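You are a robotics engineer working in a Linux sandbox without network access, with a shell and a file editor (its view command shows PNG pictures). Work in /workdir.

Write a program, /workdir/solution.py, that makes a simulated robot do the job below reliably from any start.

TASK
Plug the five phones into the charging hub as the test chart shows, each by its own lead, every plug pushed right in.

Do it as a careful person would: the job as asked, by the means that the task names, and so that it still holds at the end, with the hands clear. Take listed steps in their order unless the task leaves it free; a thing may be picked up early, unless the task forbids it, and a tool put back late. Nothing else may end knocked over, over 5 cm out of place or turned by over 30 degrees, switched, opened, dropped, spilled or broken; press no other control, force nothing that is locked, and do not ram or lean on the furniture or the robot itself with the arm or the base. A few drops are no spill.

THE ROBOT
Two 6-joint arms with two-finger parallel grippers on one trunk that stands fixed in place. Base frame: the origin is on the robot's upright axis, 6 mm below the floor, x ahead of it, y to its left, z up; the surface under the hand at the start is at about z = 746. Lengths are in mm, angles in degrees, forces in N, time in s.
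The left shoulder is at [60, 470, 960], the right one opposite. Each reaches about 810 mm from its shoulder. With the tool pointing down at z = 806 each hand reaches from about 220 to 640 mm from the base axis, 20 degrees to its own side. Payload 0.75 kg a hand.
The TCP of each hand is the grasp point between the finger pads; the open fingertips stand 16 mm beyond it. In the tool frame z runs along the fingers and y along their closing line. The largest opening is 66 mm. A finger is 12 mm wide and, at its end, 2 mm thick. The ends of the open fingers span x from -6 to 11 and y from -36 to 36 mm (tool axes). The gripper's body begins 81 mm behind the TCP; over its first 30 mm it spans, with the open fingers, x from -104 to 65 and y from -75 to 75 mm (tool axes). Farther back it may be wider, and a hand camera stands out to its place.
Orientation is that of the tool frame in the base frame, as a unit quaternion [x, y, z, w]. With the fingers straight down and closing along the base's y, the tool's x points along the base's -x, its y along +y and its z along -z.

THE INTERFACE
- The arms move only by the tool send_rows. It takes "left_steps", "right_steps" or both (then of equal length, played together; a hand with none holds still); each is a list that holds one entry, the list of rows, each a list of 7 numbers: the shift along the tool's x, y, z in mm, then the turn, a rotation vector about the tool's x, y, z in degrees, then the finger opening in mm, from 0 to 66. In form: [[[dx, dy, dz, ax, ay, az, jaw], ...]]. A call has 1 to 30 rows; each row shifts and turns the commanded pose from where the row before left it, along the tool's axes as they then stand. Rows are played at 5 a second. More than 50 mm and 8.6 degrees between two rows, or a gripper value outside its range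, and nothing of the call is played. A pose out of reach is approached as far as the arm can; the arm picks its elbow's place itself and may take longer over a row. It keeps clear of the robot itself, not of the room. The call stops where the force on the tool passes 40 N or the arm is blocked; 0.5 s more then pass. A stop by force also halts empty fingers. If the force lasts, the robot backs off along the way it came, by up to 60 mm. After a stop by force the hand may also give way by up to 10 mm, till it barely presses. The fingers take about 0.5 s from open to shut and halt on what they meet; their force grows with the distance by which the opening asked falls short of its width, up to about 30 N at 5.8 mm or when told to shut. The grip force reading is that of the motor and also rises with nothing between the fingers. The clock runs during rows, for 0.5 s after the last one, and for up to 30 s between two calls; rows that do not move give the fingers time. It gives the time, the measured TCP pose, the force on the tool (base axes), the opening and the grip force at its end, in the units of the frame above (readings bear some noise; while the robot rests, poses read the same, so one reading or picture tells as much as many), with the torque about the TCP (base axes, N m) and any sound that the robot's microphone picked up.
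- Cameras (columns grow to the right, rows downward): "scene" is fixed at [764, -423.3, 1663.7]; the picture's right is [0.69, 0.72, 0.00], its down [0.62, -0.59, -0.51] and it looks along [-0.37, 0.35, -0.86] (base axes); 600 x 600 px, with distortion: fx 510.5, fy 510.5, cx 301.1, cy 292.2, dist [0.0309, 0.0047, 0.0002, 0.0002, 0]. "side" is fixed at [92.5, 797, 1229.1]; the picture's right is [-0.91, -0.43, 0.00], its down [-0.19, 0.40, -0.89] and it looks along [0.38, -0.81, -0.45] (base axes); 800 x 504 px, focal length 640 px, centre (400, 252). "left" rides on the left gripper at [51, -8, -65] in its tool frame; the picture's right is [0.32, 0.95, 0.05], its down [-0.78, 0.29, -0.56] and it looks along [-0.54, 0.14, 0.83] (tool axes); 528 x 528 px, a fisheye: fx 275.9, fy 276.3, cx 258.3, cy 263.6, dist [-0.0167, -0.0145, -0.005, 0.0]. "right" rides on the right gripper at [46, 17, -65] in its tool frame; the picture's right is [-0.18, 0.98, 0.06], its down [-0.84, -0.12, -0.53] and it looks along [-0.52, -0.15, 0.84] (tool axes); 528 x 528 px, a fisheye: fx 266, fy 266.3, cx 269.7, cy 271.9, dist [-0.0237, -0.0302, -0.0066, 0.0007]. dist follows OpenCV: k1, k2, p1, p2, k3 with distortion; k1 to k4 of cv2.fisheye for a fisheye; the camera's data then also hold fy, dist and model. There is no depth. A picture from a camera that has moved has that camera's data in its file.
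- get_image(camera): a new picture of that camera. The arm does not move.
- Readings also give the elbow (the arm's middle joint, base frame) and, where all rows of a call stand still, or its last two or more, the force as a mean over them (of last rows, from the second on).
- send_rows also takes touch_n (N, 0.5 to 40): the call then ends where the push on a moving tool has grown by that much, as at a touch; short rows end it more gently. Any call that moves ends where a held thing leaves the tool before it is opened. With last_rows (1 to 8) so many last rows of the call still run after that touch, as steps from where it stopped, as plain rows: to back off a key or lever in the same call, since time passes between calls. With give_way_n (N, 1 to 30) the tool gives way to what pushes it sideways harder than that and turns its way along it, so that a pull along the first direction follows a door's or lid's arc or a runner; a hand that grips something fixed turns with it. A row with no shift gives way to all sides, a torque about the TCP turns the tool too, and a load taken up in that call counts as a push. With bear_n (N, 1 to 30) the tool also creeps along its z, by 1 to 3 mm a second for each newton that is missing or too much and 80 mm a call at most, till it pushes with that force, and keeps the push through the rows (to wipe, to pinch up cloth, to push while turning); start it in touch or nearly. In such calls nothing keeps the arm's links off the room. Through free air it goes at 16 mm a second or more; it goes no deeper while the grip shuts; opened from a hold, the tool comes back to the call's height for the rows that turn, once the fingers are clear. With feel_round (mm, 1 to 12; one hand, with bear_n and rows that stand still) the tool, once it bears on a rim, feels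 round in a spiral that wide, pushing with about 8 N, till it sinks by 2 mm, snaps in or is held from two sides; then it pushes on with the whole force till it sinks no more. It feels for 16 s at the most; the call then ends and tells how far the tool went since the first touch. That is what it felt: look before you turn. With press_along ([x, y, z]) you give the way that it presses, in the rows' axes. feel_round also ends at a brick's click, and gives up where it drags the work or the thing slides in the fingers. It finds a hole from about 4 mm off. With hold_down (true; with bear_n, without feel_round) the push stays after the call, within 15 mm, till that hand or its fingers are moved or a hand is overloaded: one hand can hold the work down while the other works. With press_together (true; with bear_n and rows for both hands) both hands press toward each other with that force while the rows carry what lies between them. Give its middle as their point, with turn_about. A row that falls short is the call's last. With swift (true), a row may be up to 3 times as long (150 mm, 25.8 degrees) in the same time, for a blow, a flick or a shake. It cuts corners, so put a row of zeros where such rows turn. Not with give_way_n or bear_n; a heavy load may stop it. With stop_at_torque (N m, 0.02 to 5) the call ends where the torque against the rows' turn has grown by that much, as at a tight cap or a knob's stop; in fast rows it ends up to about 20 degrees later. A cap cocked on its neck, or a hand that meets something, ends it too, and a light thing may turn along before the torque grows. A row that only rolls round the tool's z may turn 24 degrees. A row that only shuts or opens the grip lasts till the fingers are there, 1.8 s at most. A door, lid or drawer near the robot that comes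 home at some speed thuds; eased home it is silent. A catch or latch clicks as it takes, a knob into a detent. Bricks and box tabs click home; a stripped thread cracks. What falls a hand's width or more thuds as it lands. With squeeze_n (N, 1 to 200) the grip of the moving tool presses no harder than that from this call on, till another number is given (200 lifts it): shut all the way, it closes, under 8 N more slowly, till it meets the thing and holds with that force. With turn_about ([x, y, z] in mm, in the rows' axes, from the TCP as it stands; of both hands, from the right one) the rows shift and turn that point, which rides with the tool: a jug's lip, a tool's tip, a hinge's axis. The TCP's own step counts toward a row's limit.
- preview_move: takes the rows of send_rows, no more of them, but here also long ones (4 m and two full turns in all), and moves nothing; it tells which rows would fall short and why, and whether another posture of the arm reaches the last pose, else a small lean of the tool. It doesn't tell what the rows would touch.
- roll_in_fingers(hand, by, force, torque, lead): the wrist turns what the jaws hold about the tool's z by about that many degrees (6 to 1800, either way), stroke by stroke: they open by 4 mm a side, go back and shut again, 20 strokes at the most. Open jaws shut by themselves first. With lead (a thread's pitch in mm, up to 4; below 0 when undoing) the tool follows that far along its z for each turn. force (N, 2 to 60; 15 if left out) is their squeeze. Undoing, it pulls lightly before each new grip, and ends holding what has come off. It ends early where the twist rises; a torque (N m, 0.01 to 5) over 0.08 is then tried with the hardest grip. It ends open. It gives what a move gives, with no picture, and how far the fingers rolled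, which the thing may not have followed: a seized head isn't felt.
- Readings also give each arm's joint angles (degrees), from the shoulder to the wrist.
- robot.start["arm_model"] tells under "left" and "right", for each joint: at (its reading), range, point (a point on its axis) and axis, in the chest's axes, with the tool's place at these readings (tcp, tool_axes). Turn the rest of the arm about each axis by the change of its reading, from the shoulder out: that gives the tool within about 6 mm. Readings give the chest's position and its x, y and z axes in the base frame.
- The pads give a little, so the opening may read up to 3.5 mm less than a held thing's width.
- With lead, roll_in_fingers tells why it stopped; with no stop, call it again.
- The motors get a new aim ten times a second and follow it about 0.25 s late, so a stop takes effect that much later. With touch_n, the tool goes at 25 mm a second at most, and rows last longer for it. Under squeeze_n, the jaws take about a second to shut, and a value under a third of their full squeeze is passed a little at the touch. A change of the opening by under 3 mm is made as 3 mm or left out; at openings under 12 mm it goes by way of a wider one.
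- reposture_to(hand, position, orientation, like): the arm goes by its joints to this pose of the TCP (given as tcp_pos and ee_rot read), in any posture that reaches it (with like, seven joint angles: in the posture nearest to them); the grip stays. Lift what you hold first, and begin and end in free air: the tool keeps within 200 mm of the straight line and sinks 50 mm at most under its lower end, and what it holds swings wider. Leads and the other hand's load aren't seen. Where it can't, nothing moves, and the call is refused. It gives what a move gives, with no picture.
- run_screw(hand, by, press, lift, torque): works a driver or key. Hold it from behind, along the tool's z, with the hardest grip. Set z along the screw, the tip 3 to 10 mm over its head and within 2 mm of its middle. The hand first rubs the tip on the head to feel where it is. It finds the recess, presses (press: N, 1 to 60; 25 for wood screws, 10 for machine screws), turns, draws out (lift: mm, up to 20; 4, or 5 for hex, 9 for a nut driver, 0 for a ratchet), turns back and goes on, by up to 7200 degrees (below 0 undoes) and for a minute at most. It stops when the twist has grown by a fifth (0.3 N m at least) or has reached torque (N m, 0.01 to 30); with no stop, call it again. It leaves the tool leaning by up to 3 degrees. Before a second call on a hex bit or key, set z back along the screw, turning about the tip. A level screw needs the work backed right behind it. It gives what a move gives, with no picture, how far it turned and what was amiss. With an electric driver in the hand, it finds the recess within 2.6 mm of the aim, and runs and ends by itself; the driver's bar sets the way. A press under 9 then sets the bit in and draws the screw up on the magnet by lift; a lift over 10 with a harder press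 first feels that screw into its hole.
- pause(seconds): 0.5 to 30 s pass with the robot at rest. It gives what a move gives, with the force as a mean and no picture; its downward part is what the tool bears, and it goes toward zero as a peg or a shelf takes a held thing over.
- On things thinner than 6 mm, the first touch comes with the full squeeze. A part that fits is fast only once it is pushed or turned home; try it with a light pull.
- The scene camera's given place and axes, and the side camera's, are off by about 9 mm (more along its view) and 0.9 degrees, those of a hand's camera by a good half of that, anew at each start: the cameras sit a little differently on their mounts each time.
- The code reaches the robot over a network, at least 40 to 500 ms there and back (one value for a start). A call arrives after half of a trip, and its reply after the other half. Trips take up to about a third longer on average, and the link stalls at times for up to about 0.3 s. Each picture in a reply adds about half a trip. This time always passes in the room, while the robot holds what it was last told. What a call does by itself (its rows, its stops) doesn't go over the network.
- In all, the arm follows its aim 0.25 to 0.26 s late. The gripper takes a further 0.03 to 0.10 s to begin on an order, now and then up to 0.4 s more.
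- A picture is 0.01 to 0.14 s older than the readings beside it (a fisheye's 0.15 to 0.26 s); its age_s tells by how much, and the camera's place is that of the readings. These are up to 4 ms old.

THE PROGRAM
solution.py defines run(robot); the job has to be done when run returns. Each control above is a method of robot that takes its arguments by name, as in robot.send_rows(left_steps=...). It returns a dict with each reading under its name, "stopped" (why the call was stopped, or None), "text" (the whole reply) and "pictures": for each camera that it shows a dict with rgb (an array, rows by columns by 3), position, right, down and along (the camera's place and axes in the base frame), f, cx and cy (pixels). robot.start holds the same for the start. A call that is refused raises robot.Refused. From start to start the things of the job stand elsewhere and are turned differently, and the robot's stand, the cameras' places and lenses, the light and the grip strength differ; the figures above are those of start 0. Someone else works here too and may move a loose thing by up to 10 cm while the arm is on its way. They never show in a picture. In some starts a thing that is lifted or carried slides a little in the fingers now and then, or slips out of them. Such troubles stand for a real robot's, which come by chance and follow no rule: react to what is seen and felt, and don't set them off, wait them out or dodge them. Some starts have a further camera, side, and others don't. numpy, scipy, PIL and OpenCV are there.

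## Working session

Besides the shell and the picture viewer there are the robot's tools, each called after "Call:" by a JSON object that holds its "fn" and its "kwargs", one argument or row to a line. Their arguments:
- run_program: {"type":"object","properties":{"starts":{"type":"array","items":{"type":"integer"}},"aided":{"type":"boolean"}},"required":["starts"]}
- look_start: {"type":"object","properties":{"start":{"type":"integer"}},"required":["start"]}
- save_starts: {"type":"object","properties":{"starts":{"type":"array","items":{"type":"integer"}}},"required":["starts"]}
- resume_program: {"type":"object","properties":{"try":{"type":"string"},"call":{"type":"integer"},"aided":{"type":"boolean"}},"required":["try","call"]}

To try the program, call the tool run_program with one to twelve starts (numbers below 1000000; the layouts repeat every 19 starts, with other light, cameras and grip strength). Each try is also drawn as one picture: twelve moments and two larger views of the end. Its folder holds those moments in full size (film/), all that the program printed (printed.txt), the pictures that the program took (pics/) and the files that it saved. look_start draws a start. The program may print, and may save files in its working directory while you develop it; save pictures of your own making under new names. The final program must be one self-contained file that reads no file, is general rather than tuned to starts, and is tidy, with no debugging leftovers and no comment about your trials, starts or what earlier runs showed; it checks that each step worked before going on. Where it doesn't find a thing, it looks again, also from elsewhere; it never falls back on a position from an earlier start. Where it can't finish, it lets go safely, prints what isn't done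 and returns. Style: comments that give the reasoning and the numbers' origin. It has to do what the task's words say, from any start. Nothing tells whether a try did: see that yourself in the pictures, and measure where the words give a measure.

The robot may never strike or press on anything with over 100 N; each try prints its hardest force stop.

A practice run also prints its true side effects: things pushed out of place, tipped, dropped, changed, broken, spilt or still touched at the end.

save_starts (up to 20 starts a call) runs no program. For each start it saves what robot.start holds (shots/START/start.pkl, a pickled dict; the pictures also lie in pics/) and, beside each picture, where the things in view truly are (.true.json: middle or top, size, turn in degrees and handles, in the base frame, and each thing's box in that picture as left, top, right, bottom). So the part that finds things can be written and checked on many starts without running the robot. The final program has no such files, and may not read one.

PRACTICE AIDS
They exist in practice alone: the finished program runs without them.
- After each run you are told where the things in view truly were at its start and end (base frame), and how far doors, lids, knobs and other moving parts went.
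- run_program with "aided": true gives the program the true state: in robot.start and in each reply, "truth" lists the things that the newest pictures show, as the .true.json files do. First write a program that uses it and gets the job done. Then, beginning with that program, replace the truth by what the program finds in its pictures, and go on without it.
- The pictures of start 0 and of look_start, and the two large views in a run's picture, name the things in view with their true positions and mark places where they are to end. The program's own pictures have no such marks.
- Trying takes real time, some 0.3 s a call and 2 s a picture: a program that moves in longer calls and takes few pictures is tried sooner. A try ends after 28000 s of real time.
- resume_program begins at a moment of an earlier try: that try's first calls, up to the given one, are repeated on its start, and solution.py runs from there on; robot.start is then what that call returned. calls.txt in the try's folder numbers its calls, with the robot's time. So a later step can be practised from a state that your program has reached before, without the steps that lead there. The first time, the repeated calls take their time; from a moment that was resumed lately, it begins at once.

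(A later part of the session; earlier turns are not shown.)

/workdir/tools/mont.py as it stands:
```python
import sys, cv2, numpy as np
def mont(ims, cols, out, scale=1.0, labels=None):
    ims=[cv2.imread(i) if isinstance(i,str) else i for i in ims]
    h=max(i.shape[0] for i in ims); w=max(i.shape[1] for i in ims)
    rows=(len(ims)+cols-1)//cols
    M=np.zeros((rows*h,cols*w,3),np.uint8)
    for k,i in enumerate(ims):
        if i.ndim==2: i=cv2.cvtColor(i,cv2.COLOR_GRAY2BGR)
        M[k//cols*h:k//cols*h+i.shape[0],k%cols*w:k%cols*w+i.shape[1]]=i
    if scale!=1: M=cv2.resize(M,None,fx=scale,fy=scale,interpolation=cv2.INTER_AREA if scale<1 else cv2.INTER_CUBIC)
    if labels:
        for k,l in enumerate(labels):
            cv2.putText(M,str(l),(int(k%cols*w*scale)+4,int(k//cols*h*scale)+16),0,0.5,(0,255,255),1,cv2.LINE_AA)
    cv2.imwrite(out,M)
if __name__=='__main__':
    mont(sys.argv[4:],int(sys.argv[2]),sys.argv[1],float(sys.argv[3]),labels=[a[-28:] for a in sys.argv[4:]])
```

View /workdir/v/a.png

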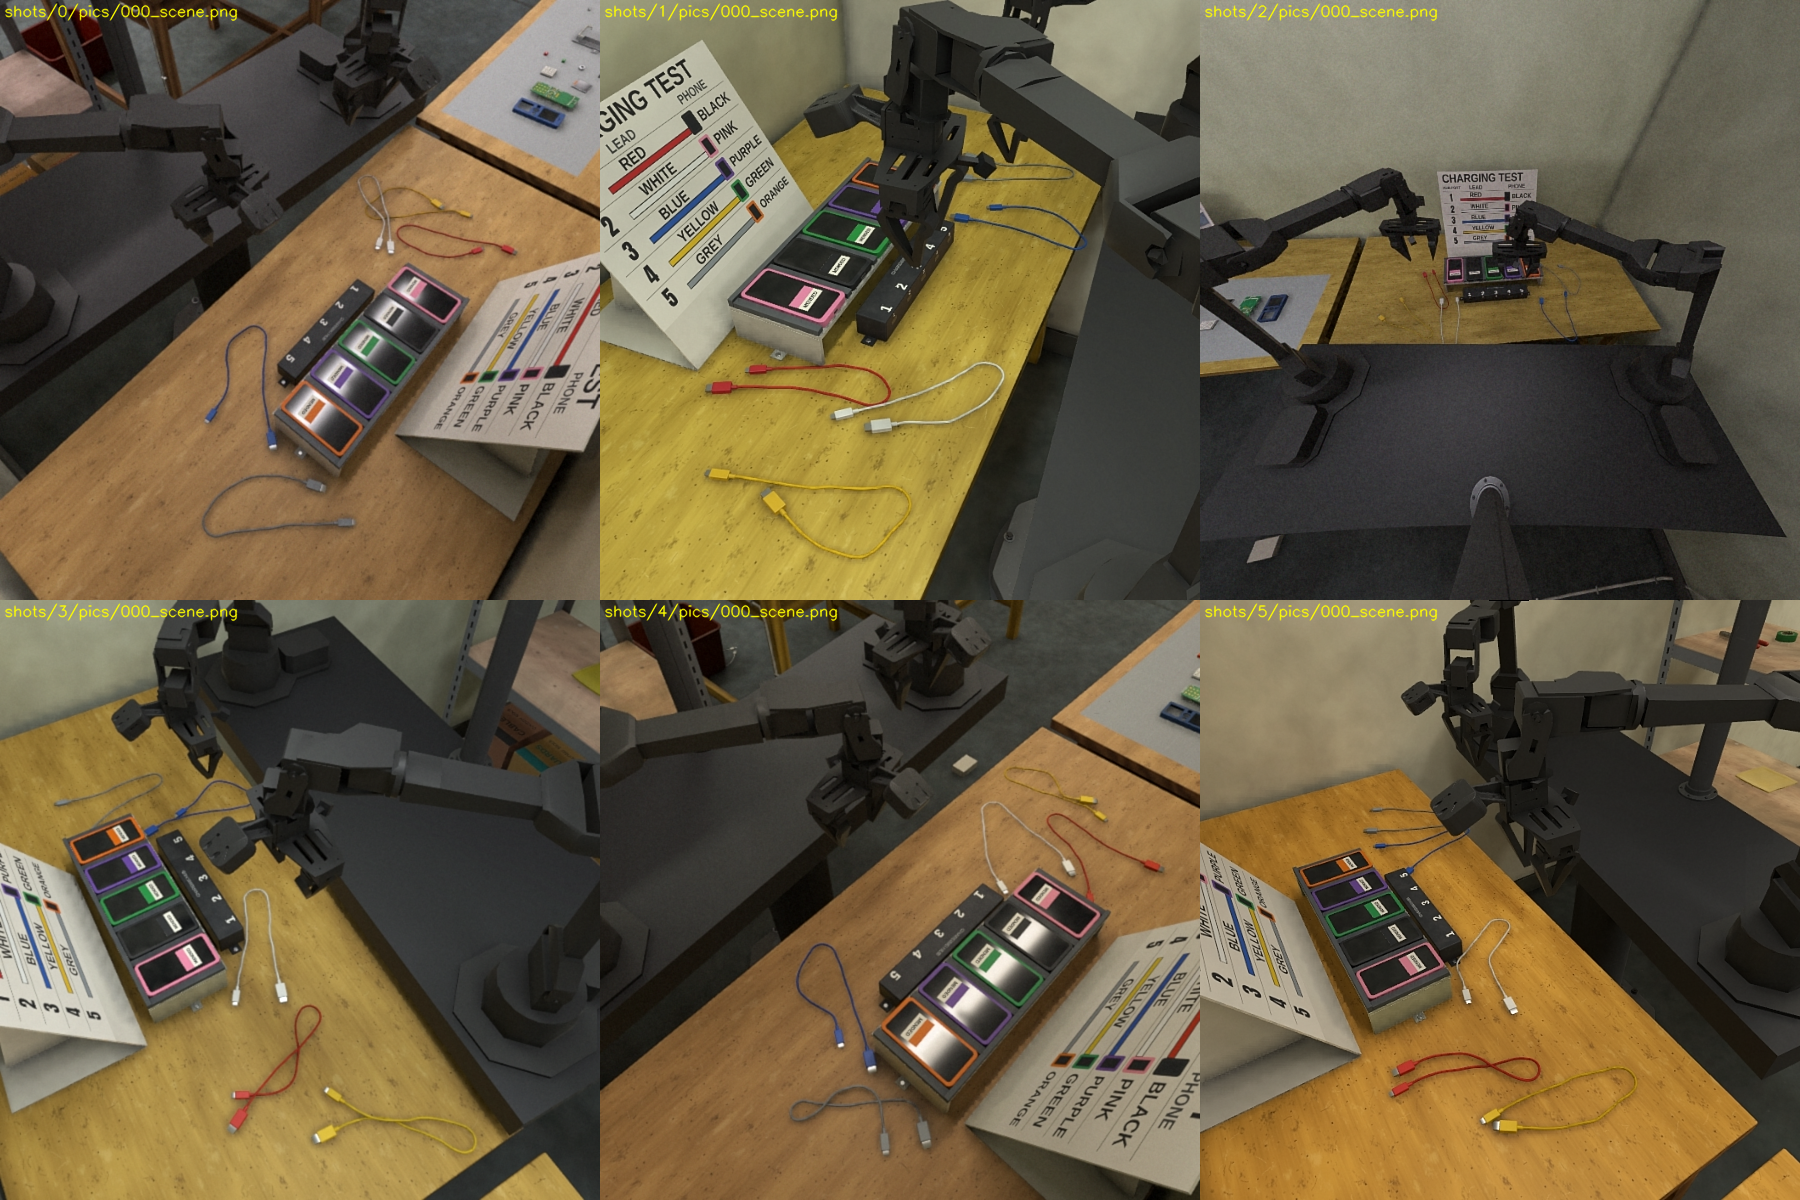

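View /workdir/v/b.png

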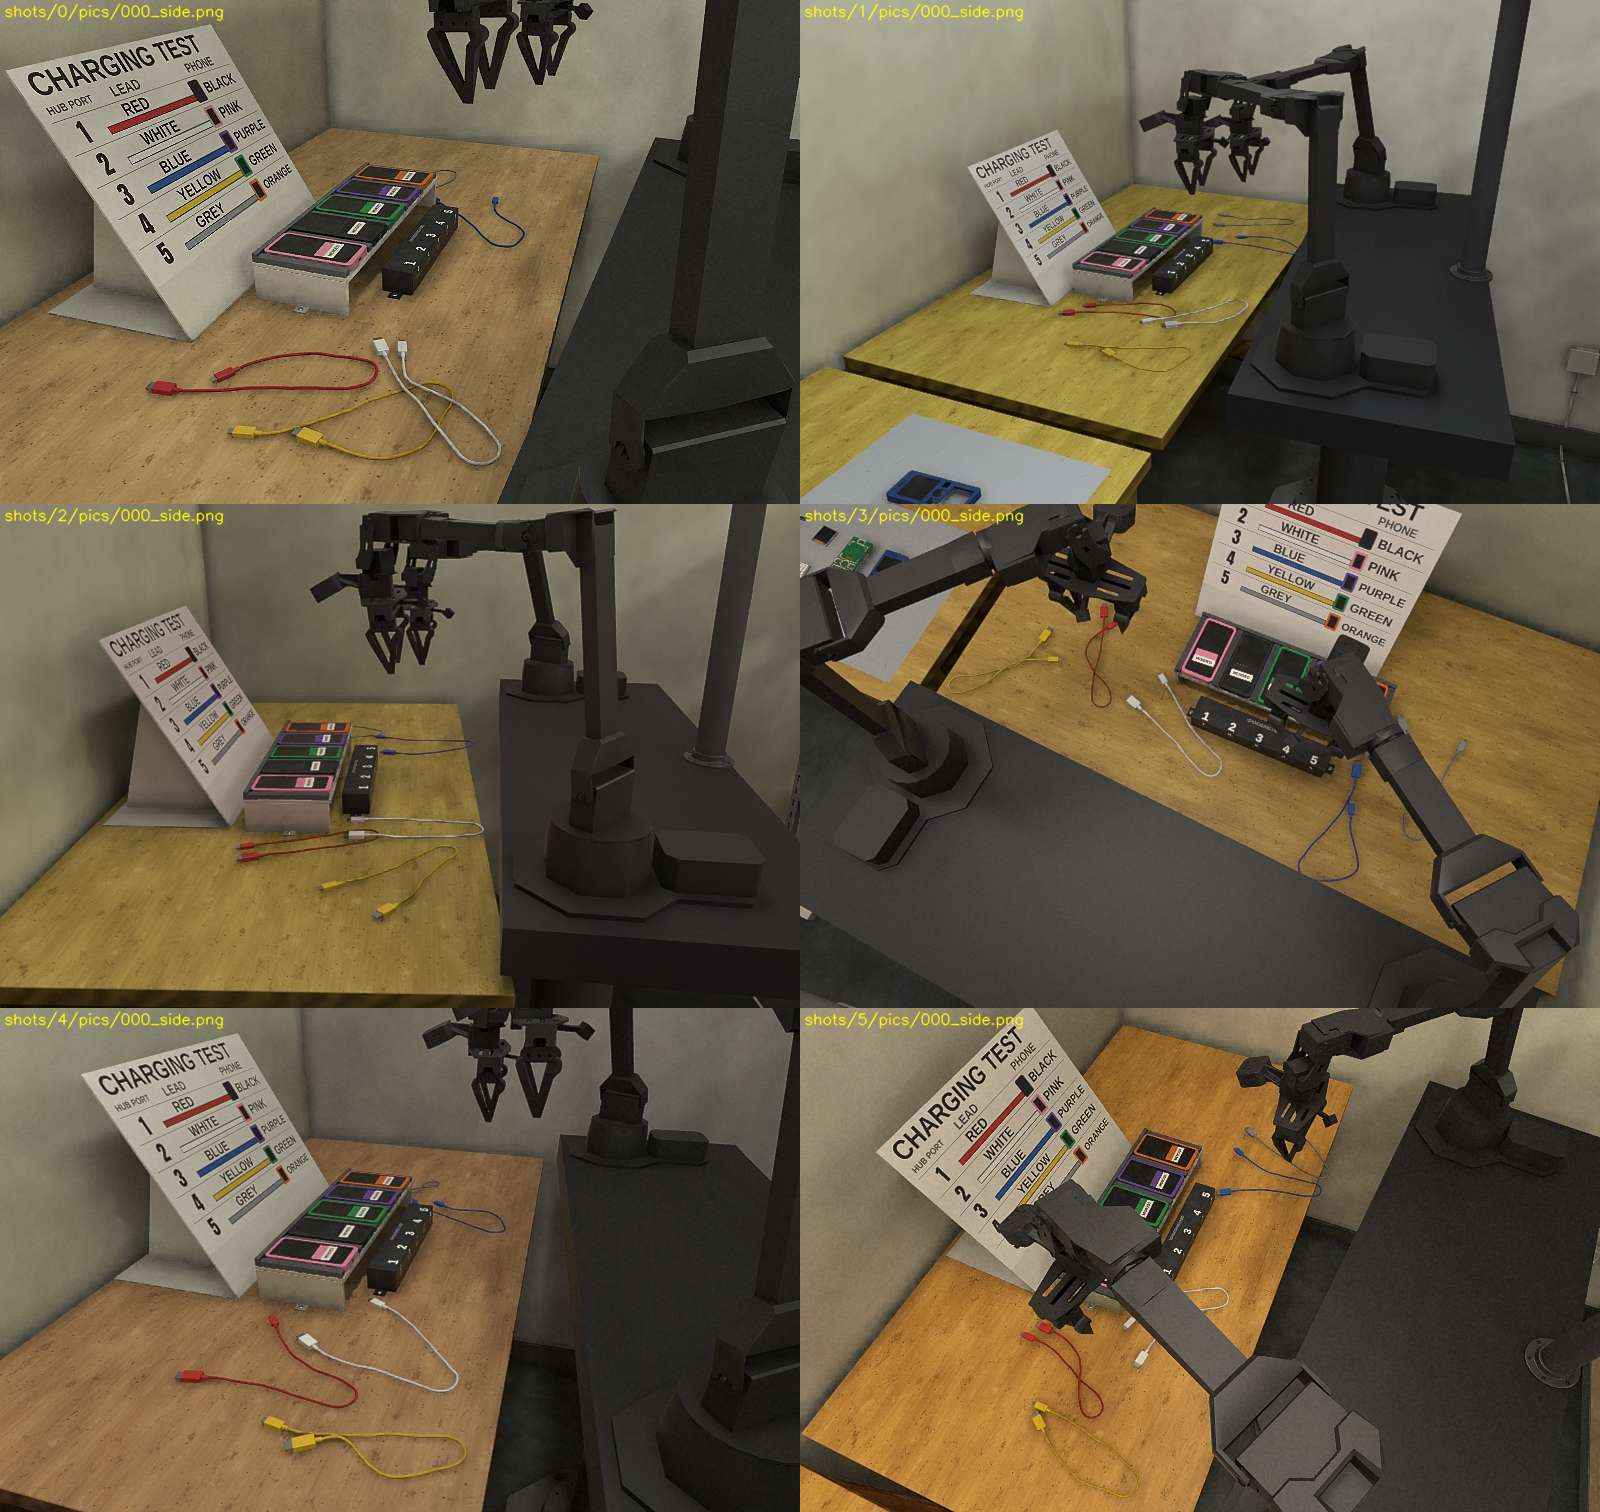

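```bash
cd /workdir; python3 tools/mont.py v/a.png 4 0.8 shots/{6,7,8,9,10,11,12,13,14,15,16,17,18,19}/pics/000_scene.png; cat > tools/tr.py <<'E'
import json,glob,pickle,sys
def truth(s):
    T={}
    for f in glob.glob(f'/workdir/shots/{s}/pics/*.true.json'):
        for t in json.load(open(f))['things']: T[t['name']]=t
    return T
if __name__=='__main__':
  for s in range(20):
    T=truth(s)
    d=pickle.load(open(f'shots/{s}/start.pkl','rb'))
    print(s,[(n,t['centre'],t['size'],t['yaw']) for n,t in T.items() if 'plug' not in n and 'lead' not in n], T['wide red plug']['size'],T['slim red plug']['size'],T['wide red plug']['foot_top_z'])
    print('   ',' '.join(f"{n.split()[0][0]}{n.split()[1][:2]}({t['centre'][0]:.0f},{t['centre'][1]:.0f},{t['yaw']+90:.0f})" for n,t in T.items() if 'plug' in n))
E
python3 tools/tr.py
```

```text
0 [('purple phone', [578.0, -120.0, 813.0], [67.0, 135.0, 13.0], -84.0)] [15.0, 8.0, 41.0] [12.0, 7.0, 37.0] [746.0, 754.0]
    wre(592,390,14) sre(546,339,66) wwh(404,209,-47) swh(379,200,-62) wbl(539,-276,-32) sbl(429,-325,-75) wye(398,385,-1) sye(464,407,20) wgr(648,-277,28) sgr(724,-282,49)
1 [('purple phone', [570.0, -131.0, 807.0], [72.0, 143.0, 14.0], -94.0)] [17.0, 9.0, 44.0] [13.0, 7.0, 39.0] [736.0, 745.0]
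    wre(635,270,24) sre(604,221,25) wwh(398,252,29) swh(453,251,37) wbl(438,-244,6) sbl(385,-302,24) wye(476,403,-26) sye(560,391,12) wgr(471,-381,11) sgr(486,-469,-9)
2 [('purple phone', [573.0, -89.0, 808.0], [70.0, 139.0, 14.0], -84.0), ('green phone', [564.0, -6.0, 808.0], [70.0, 139.0, 14.0], -84.0)] [17.0, 9.0, 44.0] [12.0, 7.0, 38.0] [739.0, 748.0]
    wre(578,315,26) sre(595,277,26) wwh(421,215,7) swh(432,149,13) wbl(428,-220,-8) sbl(467,-333,-10) wye(335,443,53) sye(428,386,35) sgr(643,-343,72)
3 [('purple phone', [511.0, -99.0, 808.0], [66.0, 131.0, 13.0], -87.0)] [16.0, 9.0, 44.0] [12.0, 7.0, 36.0] [743.0, 754.0]
    wre(514,393,28) sre(492,363,-27) wwh(356,235,74) swh(429,206,58) wbl(423,-219,15) sbl(347,-239,18) wye(407,474,-3) sye(366,431,-64) wgr(554,-266,36) sgr(563,-385,-11)
4 [('purple phone', [581.0, -142.0, 815.0], [71.0, 141.0, 14.0], -94.0)] [17.0, 9.0, 45.0] [13.0, 7.0, 39.0] [745.0, 754.0]
    wre(686,364,8) sre(630,216,-56) wwh(558,258,-35) swh(481,136,-27) wbl(506,-289,-36) sbl(442,-291,-36) wye(497,445,28) sye(542,422,-12) wgr(642,-322,-38) sgr(605,-368,-44)
5 [('pink phone', [594.0, 207.0, 798.0], [69.0, 137.0, 13.0], -83.0)] [16.0, 8.0, 42.0] [12.0, 7.0, 38.0] [731.0, 739.0]
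    wre(638,346,3) sre(654,377,6) wwh(436,306,89) swh(497,254,80) wbl(484,-131,38) sbl(513,-259,-19) wye(532,498,-28) sye(546,474,6) wgr(515,-331,-24) sgr(475,-424,-16)
6 [('purple phone', [569.0, -169.0, 815.0], [69.0, 137.0, 13.0], -94.0)] [16.0, 9.0, 43.0] [12.0, 7.0, 38.0] [748.0, 756.0]
    wre(620,304,7) sre(606,230,-15) wwh(550,179,-75) swh(463,172,10) wbl(522,-330,-61) sbl(569,-346,-57) wye(756,394,-52) sye(737,290,-40) wgr(509,-446,-6) sgr(580,-477,13)
7 [('purple phone', [574.0, -1.0, 802.0], [70.0, 141.0, 14.0], -86.0)] [17.0, 9.0, 44.0] [12.0, 7.0, 39.0] [733.0, 742.0]
    wre(421,450,33) sre(443,414,33) wwh(523,405,-27) swh(503,368,-27) wbl(398,-129,41) sbl(472,-139,63) wye(551,482,-12) sye(540,465,-30) wgr(709,-285,-32) sgr(653,-337,-2)
8 [('purple phone', [565.0, -270.0, 814.0], [72.0, 143.0, 14.0], -97.0)] [17.0, 9.0, 44.0] [13.0, 7.0, 39.0] [744.0, 753.0]
    wre(599,206,22) sre(661,129,8) wwh(386,168,52) swh(398,67,48) wbl(426,-398,-42) sbl(471,-436,-11) wye(596,317,10) sye(543,235,53) wgr(554,-494,7) sgr(543,-548,2)
9 [('pink phone', [579.0, 121.0, 804.0], [67.0, 135.0, 13.0], -89.0)] [16.0, 8.0, 42.0] [12.0, 7.0, 37.0] [737.0, 746.0]
    wre(414,368,-44) sre(380,340,-44) wwh(518,271,-11) swh(545,220,9) wbl(398,-262,-27) sbl(439,-257,-49) wye(700,270,-75) sye(598,223,-81) wgr(593,-340,6) sgr(585,-430,27)
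10 [('pink phone', [585.0, 232.0, 806.0], [69.0, 139.0, 13.0], -85.0)] [17.0, 9.0, 44.0] [12.0, 7.0, 38.0] [738.0, 747.0]
    wre(599,396,24) sre(659,350,24) wwh(390,254,-2) swh(417,207,-52) wbl(470,-191,26) sbl(487,-230,25) wye(390,550,-62) sye(363,454,-82) wgr(555,-313,-12) sgr(545,-354,-12)
11 [('purple phone', [582.0, -58.0, 818.0], [72.0, 143.0, 14.0], -88.0)] [17.0, 9.0, 44.0] [13.0, 7.0, 39.0] [748.0, 756.0]
    wre(675,304,34) sre(665,264,-29) wwh(489,337,-3) swh(460,207,-22) wbl(470,-176,-14) sbl(429,-177,32) wye(435,541,5) sye(512,457,-19) wgr(598,-227,-32) sgr(640,-304,-27)
12 [('purple phone', [590.0, -139.0, 804.0], [72.0, 143.0, 14.0], -95.0)] [17.0, 9.0, 44.0] [13.0, 7.0, 39.0] [733.0, 742.0]
    wre(665,351,-61) sre(677,292,-45) wwh(661,231,-20) swh(575,209,27) wbl(418,-132,-11) sbl(347,-219,-81) wye(494,485,16) sye(445,363,16) wgr(524,-343,24) sgr(572,-367,22)
13 [('purple phone', [527.0, -6.0, 817.0], [72.0, 143.0, 14.0], -86.0), ('orange phone', [532.0, -92.0, 817.0], [72.0, 143.0, 14.0], -86.0)] [15.0, 8.0, 41.0] [13.0, 7.0, 39.0] [747.0, 755.0]
    wre(416,449,-24) sre(399,410,-26) wwh(526,382,-28) swh(526,334,-1) sbl(607,-230,-19) wye(535,463,18) sye(549,423,18) wgr(484,-300,-48) sgr(485,-376,-27)
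14 [('purple phone', [547.0, -138.0, 798.0], [70.0, 139.0, 14.0], -91.0)] [15.0, 8.0, 40.0] [12.0, 7.0, 38.0] [730.0, 738.0]
    wre(485,335,26) sre(445,349,-34) wwh(459,212,-16) swh(435,116,-42) wbl(502,-344,-19) sbl(405,-333,37) wye(640,281,6) sye(554,249,29) wgr(436,-387,50) sgr(451,-441,19)
15 [('pink phone', [545.0, 101.0, 800.0], [67.0, 134.0, 13.0], -86.0)] [16.0, 8.0, 43.0] [12.0, 7.0, 37.0] [734.0, 743.0]
    wre(569,313,-19) sre(554,273,-19) wwh(438,222,-56) swh(499,214,-44) wbl(480,-246,13) sbl(490,-287,13) wye(484,438,-10) sye(482,402,-8) wgr(442,-406,13) sgr(402,-524,51)
16 [('purple phone', [519.0, -167.0, 815.0], [68.0, 136.0, 13.0], -96.0)] [16.0, 8.0, 42.0] [12.0, 7.0, 37.0] [748.0, 756.0]
    wre(469,235,1) sre(452,180,14) wwh(518,246,-17) swh(534,196,-15) wbl(420,-252,-32) sbl(291,-238,-11) wye(646,213,-76) sye(618,221,-35) wgr(392,-334,34) sgr(424,-328,-35)
17 [('pink phone', [543.0, 157.0, 817.0], [72.0, 143.0, 14.0], -89.0)] [17.0, 9.0, 44.0] [13.0, 7.0, 39.0] [746.0, 755.0]
    wre(406,328,61) sre(448,296,41) wwh(399,221,4) swh(428,174,-4) wbl(423,-225,-40) sbl(408,-292,-52) wye(585,478,14) sye(608,409,23) wgr(630,-314,-5) sgr(652,-339,5)
18 [('pink phone', [559.0, 124.0, 807.0], [72.0, 143.0, 14.0], -96.0)] [16.0, 9.0, 44.0] [13.0, 7.0, 39.0] [737.0, 746.0]
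    wre(435,370,-59) sre(438,320,-24) wwh(536,272,-25) swh(579,202,-5) wbl(315,-124,49) sbl(366,-195,55) wye(670,316,51) sye(659,210,-6) wgr(414,-356,42) sgr(331,-370,53)
19 [('green phone', [570.0, -40.0, 813.0], [67.0, 135.0, 13.0], -84.0), ('pink phone', [553.0, 121.0, 813.0], [67.0, 135.0, 13.0], -84.0)] [15.0, 8.0, 41.0] [12.0, 7.0, 37.0] [746.0, 754.0]
    wre(592,390,14) sre(546,339,66) wwh(404,209,-47) swh(379,200,-62) wbl(539,-276,-32) sbl(429,-325,-75) wye(398,385,-1) sye(464,407,20) sgr(724,-282,49)
```

View /workdir/v/a.png

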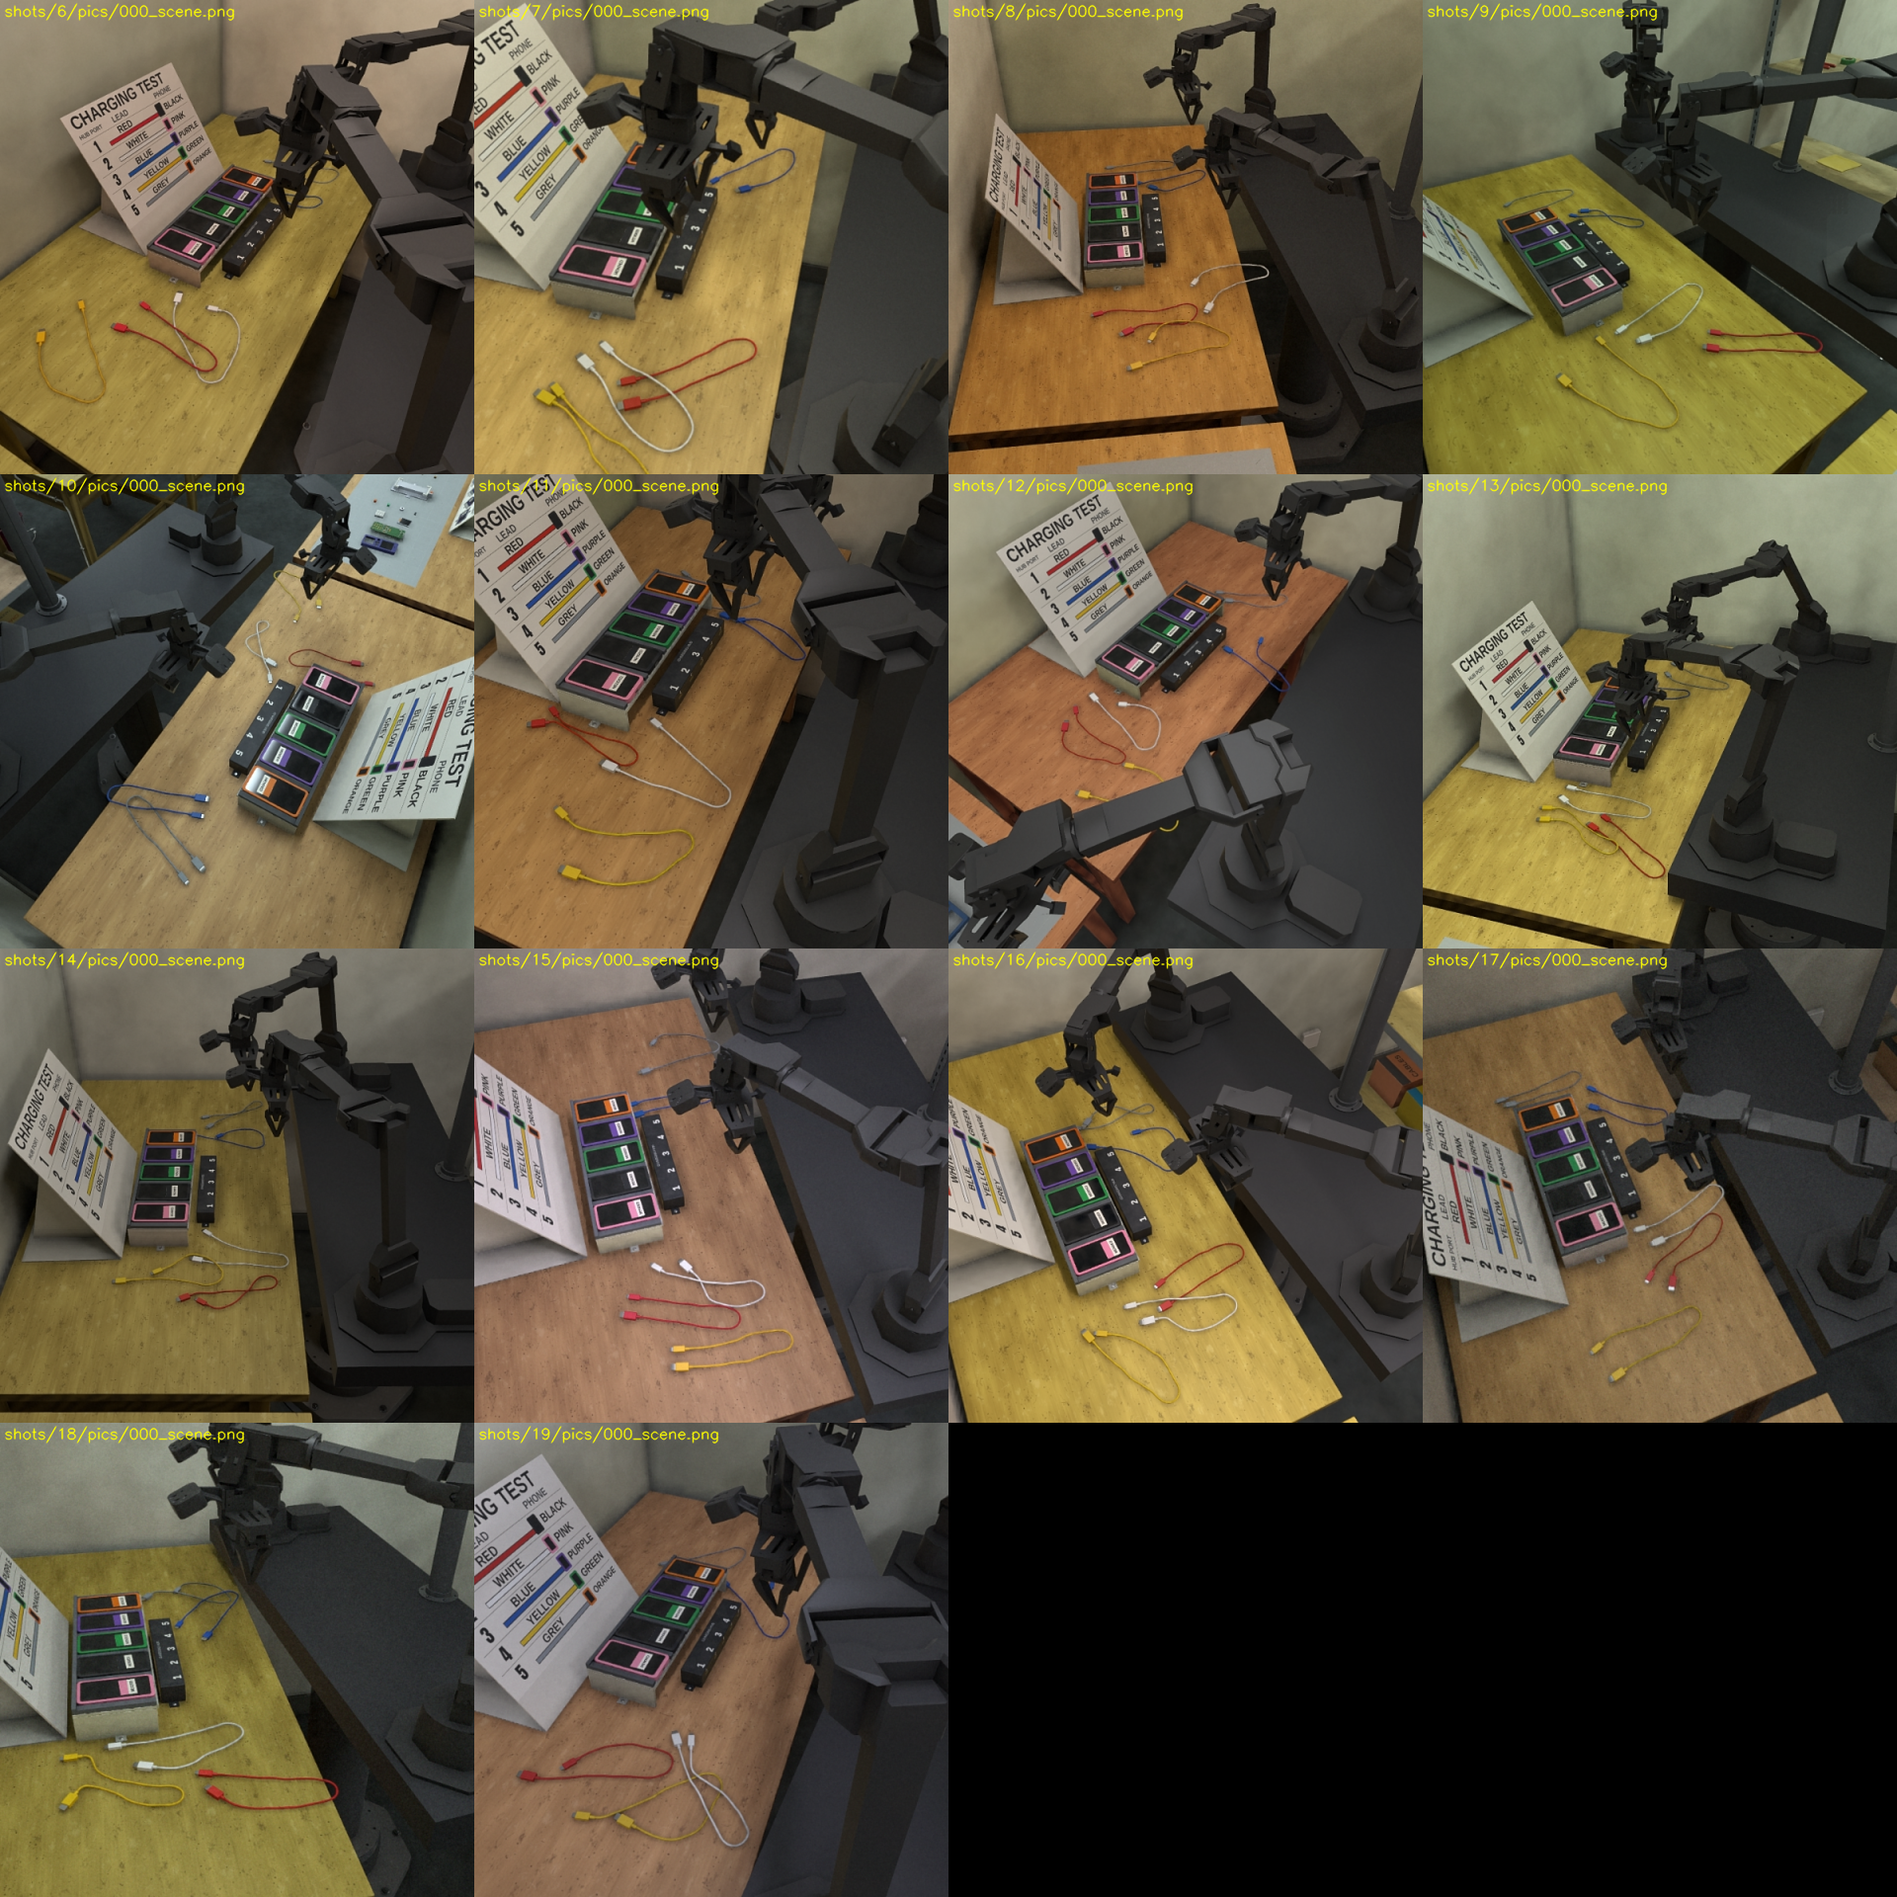

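```bash
cd /workdir; cat > solution.py <<'E'
import numpy as np, pickle, os, sys, time
from scipy.spatial.transform import Rotation as Rot
def down(yaw,pitch=0):
    return Rot.from_euler('z',yaw,degrees=True).as_matrix()@Rot.from_euler('y',-pitch,degrees=True).as_matrix()@np.diag([-1.,1,-1])
class Arm:
    def __init__(s,robot,h):
        s.r=robot;s.h=h;s.last=robot.start
        s.p,s.R=s.read();s.jaw=66
    def read(s):
        return np.array(s.last[s.h+'_tcp_pos']),Rot.from_quat(s.last[s.h+'_ee_rot']).as_matrix()
    def go(s,p,R,jaw=None,step=30,rest=2,**kw):
        if jaw is not None:s.jaw=jaw
        p=np.array(p,float)
        rv=Rot.from_matrix(s.R.T@R).as_rotvec(degrees=True)
        n=int(max(1,np.ceil(np.linalg.norm(p-s.p)/step),np.ceil(np.linalg.norm(rv)/7)))
        rows=[];Rk=s.R
        for k in range(n):
            rows.append([*map(float,Rk.T@(p-s.p)/n),*map(float,rv/n),s.jaw]);Rk=Rk@Rot.from_rotvec(rv/n,degrees=True).as_matrix()
        rows+=[[0]*6+[s.jaw]]*rest
        s.last=s.r.send_rows(**{s.h+'_steps':[rows]},**kw)
        s.p,s.R=p,R
        q,Q=s.read()
        print(s.last['time_s'],s.h,'cmd',p.round(1),'err',(q-p).round(1),Rot.from_matrix(Q@R.T).as_rotvec(degrees=True).round(1),'F',s.last[s.h+'_wrist_force'],s.last['stopped'],list(s.last['pictures']))
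def run(robot):
    print(os.getcwd(),sys.version,[a for a in dir(robot) if a[0]!='_'])
    L=Arm(robot,'left');Rr=Arm(robot,'right')
    L.go([350,100,950],down(0));print(L.last['text']);print(L.last.keys())
    r=robot.get_image(camera='left');print(r['text'],r.keys())
    L.go([350,100,950],down(0))
    L.go([350,100,950],down(0))
    for p,pi,j in [([360,0,880],0,66),([380,0,820],0,66),([390,0,790],0,16),([380,0,790],25,16),([460,40,860],0,66),([470,40,840],25,12),([470,200,900],0,40),([592,390,830],0,40),([592,390,790],0,40),([404,209,790],0,40)]:
        L.go(p,down(6,pi),j)
        robot.get_image(camera='left')
        if j==16: robot.get_image(camera='side')
    L.go([350,250,950],down(0))
    for k in range(8): L.go(L.p+[0,1,0],L.R,rest=0)
    for k in range(8): L.go(L.p+[0,-1,0],L.R,rest=0)
    for k in range(8): L.go(L.p+[0,0,-1],L.R,rest=0)
    for k in range(8): L.go(L.p+[0,0,1],L.R,rest=0)
E
```

```text
(no output)
```

Call:
{"fn": "run_program", "kwargs": {
  "starts": [0],
  "aided": true
}}

```text
start 0: the program ran to its end; ended at 72 s after 59 calls; force stops 0; side effects: none; picture: runs/002_start0/film.png
truly, at the start (base frame, mm): red test lead middle [470.0, 300.0, 749.0]; wide red plug middle [592.0, 390.0, 750.0], turned -76.0 degrees; slim red plug middle [546.0, 339.0, 750.0], turned -24.0 degrees; white test lead middle [299.0, 282.0, 751.0]; wide white plug middle [404.0, 209.0, 750.0], turned -137.0 degrees; slim white plug middle [379.0, 200.0, 750.0], turned -152.0 degrees; blue test lead middle [403.0, -213.0, 749.0]; wide blue plug middle [539.0, -276.0, 750.0], turned -122.0 degrees; slim blue plug middle [429.0, -325.0, 750.0], turned -165.0 degrees; yellow test lead middle [343.0, 326.0, 749.0]; wide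 yellow plug middle [398.0, 385.0, 750.0], turned -91.0 degrees; slim yellow plug middle [464.0, 407.0, 750.0], turned -70.0 degrees; grey test lead middle [608.0, -371.0, 748.0]; wide grey plug middle [648.0, -277.0, 750.0], turned -62.0 degrees; slim grey plug middle [724.0, -282.0, 750.0], turned -41.0 degrees; purple phone middle [578.0, -120.0, 813.0], turned -84.0 degrees
truly, at the end (base frame, mm): red test lead middle [470.0, 300.0, 749.0]; wide red plug middle [592.0, 390.0, 750.0], turned -76.0 degrees; slim red plug middle [546.0, 339.0, 750.0], turned -24.0 degrees; white test lead middle [299.0, 282.0, 751.0]; wide white plug middle [404.0, 209.0, 750.0], turned -137.0 degrees; slim white plug middle [379.0, 200.0, 750.0], turned -152.0 degrees; blue test lead middle [403.0, -213.0, 749.0]; wide blue plug middle [539.0, -276.0, 750.0], turned -122.0 degrees; slim blue plug middle [429.0, -325.0, 750.0], turned -165.0 degrees; yellow test lead middle [343.0, 326.0, 749.0]; wide yellow plug middle [398.0, 385.0, 750.0], turned -91.0 degrees; slim yellow plug middle [464.0, 407.0, 750.0], turned -70.0 degrees; grey test lead middle [608.0, -371.0, 748.0]; wide grey plug middle [648.0, -277.0, 750.0], turned -62.0 degrees; slim grey plug middle [724.0, -282.0, 750.0], turned -41.0 degrees; pink phone middle [553.0, 121.0, 813.0], turned -84.0 degrees
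 0.9] None []
45.0 left cmd [350. 257. 950.] err [-0.3 -4.2 -0.8] [-0.1  0.3 -0.2] F [3.8, -3.2, 0.1] None []
46.1 left cmd [350. 258. 950.] err [-0.8 -3.4 -1.3] [ 0.   0.5 -0.2] F [3.4, -3.3, 0.4] None []
47.2 left cmd [350. 257. 950.] err [-0.8 -2.4 -1.4] [ 0.   0.5 -0.2] F [1.7, -1.1, 0.4] None []
48.3 left cmd [350. 256. 950.] err [-0.8 -1.4 -1.4] [ 0.   0.5 -0.2] F [1.9, -1.9, -0.7] None []
49.4 left cmd [350. 255. 950.] err [-0.8 -0.4 -1.4] [ 0.   0.5 -0.2] F [0.4, -1.1, -0.4] None []
50.5 left cmd [350. 254. 950.] err [-0.8  0.7 -1.4] [ 0.   0.5 -0.2] F [0.2, 0.5, -0.5] None []
51.5 left cmd [350. 253. 950.] err [-0.8  1.7 -1.4] [ 0.   0.5 -0.2] F [0.7, 0.0, -0.2] None []
52.6 left cmd [350. 252. 950.] err [-0.9  2.8 -1.4] [ 0.   0.6 -0.1] F [-1.4, 1.7, -1.6] None []
53.7 left cmd [350. 251. 950.] err [-2.   3.  -1.4] [ 0.1  0.6 -0.1] F [-2.1, 1.6, -1.3] None []
54.8 left cmd [350. 250. 950.] err [-2.2  3.1 -1.4] [ 0.1  0.6 -0.1] F [-2.3, 1.5, -2.5] None []
55.8 left cmd [350. 250. 949.] err [-2.3  3.  -0.4] [ 0.1  0.6 -0.1] F [-0.9, 1.6, -1.3] None []
57.0 left cmd [350. 250. 948.] err [-1.8  2.6  0.6] [ 0.   0.3 -0.1] F [-2.0, 1.4, -1.0] None []
58.2 left cmd [350. 250. 947.] err [-1.2  2.   1.7] [-0.2  0.3 -0.1] F [-0.1, 1.4, 0.1] None []
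59.2 left cmd [350. 250. 946.] err [-0.7  1.7  2.6] [-0.2  0.2 -0.1] F [-0.4, 1.3, 0.3] None []
60.4 left cmd [350. 250. 945.] err [-0.4  1.6  2.5] [-0.3  0.1 -0.1] F [-1.7, 2.1, -0.2] None []
61.4 left cmd [350. 250. 944.] err [0.3 1.  3.6] [-0.5  0.  -0.1] F [-0.6, 0.8, 0.5] None []
62.5 left cmd [350. 250. 943.] err [0.5 0.6 3.1] [-0.3  0.  -0.1] F [-0.6, 1.8, 1.0] None []
63.5 left cmd [350. 250. 942.] err [1.1 0.4 4.1] [-0.5 -0.1 -0.1] F [1.1, 1.0, 0.6] None []
64.6 left cmd [350. 250. 943.] err [1.1 0.4 3.1] [-0.5 -0.1 -0.1] F [0.3, 0.3, 1.2] None []
65.7 left cmd [350. 250. 944.] err [0.8 0.6 2.1] [-0.5  0.  -0.1] F [-0.4, 1.5, -0.5] None []
66.8 left cmd [350. 250. 945.] err [0.3 0.9 1.2] [-0.3  0.1 -0.1] F [0.7, -0.5, -0.1] None []
67.9 left cmd [350. 250. 946.] err [0.3 0.9 0.2] [-0.3  0.1 -0.1] F [0.6, 0.0, -0.3] None []
69.0 left cmd [350. 250. 947.] err [-0.5  1.7 -0.7] [-0.1  0.5 -0.1] F [-0.8, 0.7, 0.1] None []
70.1 left cmd [350. 250. 948.] err [-1.   2.  -1.7] [ 0.   0.5 -0.1] F [-1.0, 1.3, -1.0] None []
71.2 left cmd [350. 250. 949.] err [-1.8  2.4 -2.6] [ 0.1  0.7 -0.1] F [-1.7, 1.7, -1.2] None []
72.3 left cmd [350. 250. 950.] err [-2.2  2.7 -3.6] [ 0.2  0.8 -0.1] F [-0.1, 1.0, -1.8] None []
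```

```bash
cd /workdir; ls
```

```text
pics
runs
shots
solution.py
start0
tools
v
```

```bash
cd /workdir/runs/002_start0; ls . pics film | head -100; head -c 7000 printed.txt; head -20 calls.txt
```

```text
.:
calls.txt
film
film.png
pics
printed.txt
solution.py

film:
00_0s.png
01_6s.png
02_16s.png
03_22s.png
04_28s.png
05_34s.png
06_45s.png
07_50s.png
08_56s.png
09_61s.png
10_72s.png
11_72s.png

pics:
000_left.json
000_left.png
000_right.json
000_right.png
000_scene.json
000_scene.png
000_side.json
000_side.png
002_left.json
002_left.png
007_left.json
007_left.png
009_left.json
009_left.png
012_left.json
012_left.png
013_side.json
013_side.png
015_left.json
015_left.png
017_side.json
017_side.png
019_left.json
019_left.png
022_left.json
022_left.png
024_left.json
024_left.png
027_left.json
027_left.png
029_left.json
029_left.png
032_left.json
032_left.png
/workdir/runs/002_start0 3.13.15 (main, Aug  5 2026, 12:25:43) [GCC 15.3.0] ['Refused', 'start']
2.3 left cmd [350. 100. 950.] err [1.3 3.4 1.1] [0.  0.  0.2] F [-0.5, 2.3, 0.3] None []
time_s: 2.3
left_tcp_pos: [351.3, 103.4, 951.1]
left_ee_rot: [-0.002, 1.0, 0.0, 0.0]
left_wrist_force: [-0.5, 2.3, 0.3]
left_mean force: [-1.18, 1.85, 0.11]
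left_torque: [0.0, 0.05, -0.01]
left_width: 66.1
left_finger_force: 0.1
left_joint angles: [51.5, 23.6, 0.0, 78.0, 0.1, 78.5, 51.6]
left_elbow: [169.0, 332.9, 1210.9]
right_tcp_pos: [319.9, -150.4, 1041.2]
right_ee_rot: [-0.002, 1.0, -0.008, -0.005]
right_wrist_force: [0.1, 1.6, 0.4]
right_mean force: [0.93, 1.42, 0.57]
right_torque: [0.01, 0.04, 0.0]
right_width: 66.1
right_finger_force: 0.0
right_joint angles: [50.9, 11.0, 0.0, 79.4, 0.0, 90.7, 50.7]
right_elbow: [132.9, -380.1, 1243.1]
left joints allow a turn about the tool's z of: [220.0, -120.0]
chest position: [-0.1, 0.0, 960.0]
chest axes: [[1.0, 0.0, 0.0], [0.0, 1.0, 0.0], [0.0, 0.0, 1.0]]
dict_keys(['stopped', 'text', 'time_s', 'left_tcp_pos', 'left_ee_rot', 'left_wrist_force', 'left_mean force', 'left_torque', 'left_width', 'left_finger_force', 'left_joint angles', 'left_elbow', 'right_tcp_pos', 'right_ee_rot', 'right_wrist_force', 'right_mean force', 'right_torque', 'right_width', 'right_finger_force', 'right_joint angles', 'right_elbow', "left joints allow a turn about the tool's z of", 'chest position', 'chest axes', 'truth', 'pictures'])
taken dict_keys(['stopped', 'text', 'taken', 'truth', 'pictures'])
4.4 left cmd [350. 100. 950.] err [1.3 3.4 1.1] [0.  0.  0.2] F [-0.7, 2.2, 1.6] None []
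5.8 left cmd [350. 100. 950.] err [1.3 3.4 1.1] [0.  0.  0.2] F [-1.5, 1.8, 0.8] None []
8.2 left cmd [360.   0. 880.] err [2.  3.5 0.8] [ 0.2  0.  -0.2] F [-3.7, 7.0, -0.6] None []
10.5 left cmd [380.   0. 820.] err [-2.4  0.  -0.8] [ 0.5  0.1 -0.2] F [-3.5, 6.1, 0.2] None []
12.7 left cmd [390.   0. 790.] err [-3.5 -0.5 -0.1] [ 0.3  0.2 -0.2] F [-5.3, 6.6, 1.2] None []
15.9 left cmd [380.   0. 790.] err [  1.3   2.1 -10.5] [1.1 0.7 0.2] F [2.9, -5.6, -2.2] None []
19.1 left cmd [460.  40. 860.] err [ 0.6 -1.2 -0.8] [0.1 0.1 0.7] F [-4.3, 3.1, -0.3] None []
21.7 left cmd [470.  40. 840.] err [  1.2   1.7 -11.7] [ 0.9  1.1 -0. ] F [5.4, -5.5, -1.4] None []
24.7 left cmd [470. 200. 900.] err [ 2.2 -1.6 -9. ] [0.2 0.7 0.3] F [4.5, -3.2, -0.5] None []
28.1 left cmd [592. 390. 830.] err [-3.8 -2.7 -2.4] [-0.6  0.7  0.3] F [-6.6, 0.6, 0.1] None []
30.5 left cmd [592. 390. 790.] err [ 0.9 -3.1  2.8] [-0.7 -0.2  0.3] F [2.0, 0.6, 0.8] None []
34.1 left cmd [404. 209. 790.] err [ 0.3 -0.9 -5.2] [ 0.1  0.6 -0. ] F [3.4, -2.7, -1.4] None []
37.2 left cmd [350. 250. 950.] err [-0.3 -2.1 -3.4] [-0.1  0.3  0.2] F [3.2, -1.3, -1.2] None []
38.4 left cmd [350. 251. 950.] err [-0.5 -2.9 -3.2] [-0.1  0.3 -0.1] F [3.0, -3.1, 0.0] None []
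39.5 left cmd [350. 252. 950.] err [-1.3 -3.5 -2.5] [ 0.   0.3 -0.2] F [2.8, -1.9, -0.1] None []
40.6 left cmd [350. 253. 950.] err [-1.  -3.5 -1.6] [-0.1  0.3 -0.2] F [2.4, -2.2, -0.4] None []
41.7 left cmd [350. 254. 950.] err [-0.4 -3.7 -1.4] [ 0.   0.3 -0.2] F [2.0, -2.3, -0.6] None []
42.8 left cmd [350. 255. 950.] err [-0.4 -4.7 -1.4] [ 0.   0.3 -0.2] F [1.5, -1.0, 0.0] None []
43.9 left cmd [350. 256. 950.] err [-0.1 -4.6 -1.2] [-0.1  0.3 -0.2] F [2.1, -2.1, 0.9] None []
45.0 left cmd [350. 257. 950.] err [-0.3 -4.2 -0.8] [-0.1  0.3 -0.2] F [3.8, -3.2, 0.1] None []
46.1 left cmd [350. 258. 950.] err [-0.8 -3.4 -1.3] [ 0.   0.5 -0.2] F [3.4, -3.3, 0.4] None []
47.2 left cmd [350. 257. 950.] err [-0.8 -2.4 -1.4] [ 0.   0.5 -0.2] F [1.7, -1.1, 0.4] None []
48.3 left cmd [350. 256. 950.] err [-0.8 -1.4 -1.4] [ 0.   0.5 -0.2] F [1.9, -1.9, -0.7] None []
49.4 left cmd [350. 255. 950.] err [-0.8 -0.4 -1.4] [ 0.   0.5 -0.2] F [0.4, -1.1, -0.4] None []
50.5 left cmd [350. 254. 950.] err [-0.8  0.7 -1.4] [ 0.   0.5 -0.2] F [0.2, 0.5, -0.5] None []
51.5 left cmd [350. 253. 950.] err [-0.8  1.7 -1.4] [ 0.   0.5 -0.2] F [0.7, 0.0, -0.2] None []
52.6 left cmd [350. 252. 950.] err [-0.9  2.8 -1.4] [ 0.   0.6 -0.1] F [-1.4, 1.7, -1.6] None []
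53.7 left cmd [350. 251. 950.] err [-2.   3.  -1.4] [ 0.1  0.6 -0.1] F [-2.1, 1.6, -1.3] None []
54.8 left cmd [350. 250. 950.] err [-2.2  3.1 -1.4] [ 0.1  0.6 -0.1] F [-2.3, 1.5, -2.5] None []
55.8 left cmd [350. 250. 949.] err [-2.3  3.  -0.4] [ 0.1  0.6 -0.1] F [-0.9, 1.6, -1.3] None []
57.0 left cmd [350. 250. 948.] err [-1.8  2.6  0.6] [ 0.   0.3 -0.1] F [-2.0, 1.4, -1.0] None []
58.2 left cmd [350. 250. 947.] err [-1.2  2.   1.7] [-0.2  0.3 -0.1] F [-0.1, 1.4, 0.1] None []
59.2 left cmd [350. 250. 946.] err [-0.7  1.7  2.6] [-0.2  0.2 -0.1] F [-0.4, 1.3, 0.3] None []
60.4 left cmd [350. 250. 945.] err [-0.4  1.6  2.5] [-0.3  0.1 -0.1] F [-1.7, 2.1, -0.2] None []
61.4 left cmd [350. 250. 944.] err [0.3 1.  3.6] [-0.5  0.  -0.1] F [-0.6, 0.8, 0.5] None []
62.5 left cmd [350. 250. 943.] err [0.5 0.6 3.1] [-0.3  0.  -0.1] F [-0.6, 1.8, 1.0] None []
63.5 left cmd [350. 250. 942.] err [1.1 0.4 4.1] [-0.5 -0.1 -0.1] F [1.1, 1.0, 0.6] None []
64.6 left cmd [350. 250. 943.] err [1.1 0.4 3.1] [-0.5 -0.1 -0.1] F [0.3, 0.3, 1.2] None []
65.7 left cmd [350. 250. 944.] err [0.8 0.6 2.1] [-0.5  0.  -0.1] F [-0.4, 1.5, -0.5] None []
66.8 left cmd [350. 250. 945.] err [0.3 0.9 1.2] [-0.3  0.1 -0.1] F [0.7, -0.5, -0.1] None []
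67.9 left cmd [350. 250. 946.] err [0.3 0.9 0.2] [-0.3  0.1 -0.1] F [0.6, 0.0, -0.3] None []
69.0 left cmd [350. 250. 947.] err [-0.5  1.7 -0.7] [-0.1  0.5 -0.1] F [-0.8, 0.7, 0.1] None []
70.1 left cmd [350. 250. 948.] err [-1.   2.  -1.7] [ 0.   0.5 -0.1] F [-1.0, 1.3, -1.0] None []
71.2 left cmd [350. 250. 949.] err [-1.8  2.4 -2.6] [ 0.1  0.7 -0.1] F [-1.7, 1.7, -1.2] None []
72.3 left cmd [350. 250. 950.] err [-2.2  2.7 -3.6] [ 0.2  0.8 -0.1] F [-0.1, 1.0, -1.8] None []
1 2.3 s send_rows
2 2.7 s get_image
3 4.4 s send_rows
4 5.8 s send_rows
5 8.2 s send_rows
6 8.5 s get_image
7 10.5 s send_rows
8 10.9 s get_image
9 12.7 s send_rows
10 13.1 s get_image
11 13.6 s get_image
12 15.9 s send_rows
13 16.3 s get_image
14 16.9 s get_image
15 19.1 s send_rows
16 19.5 s get_image
17 21.7 s send_rows
18 22.1 s get_image
19 24.7 s send_rows
20 25.1 s get_image
```

```bash
cd /workdir; python3 tools/mont.py v/a.png 3 1.2 runs/002_start0/pics/0{02,07,09,12,15,19,22,27,29}_left.png
```

```text
(no output)
```

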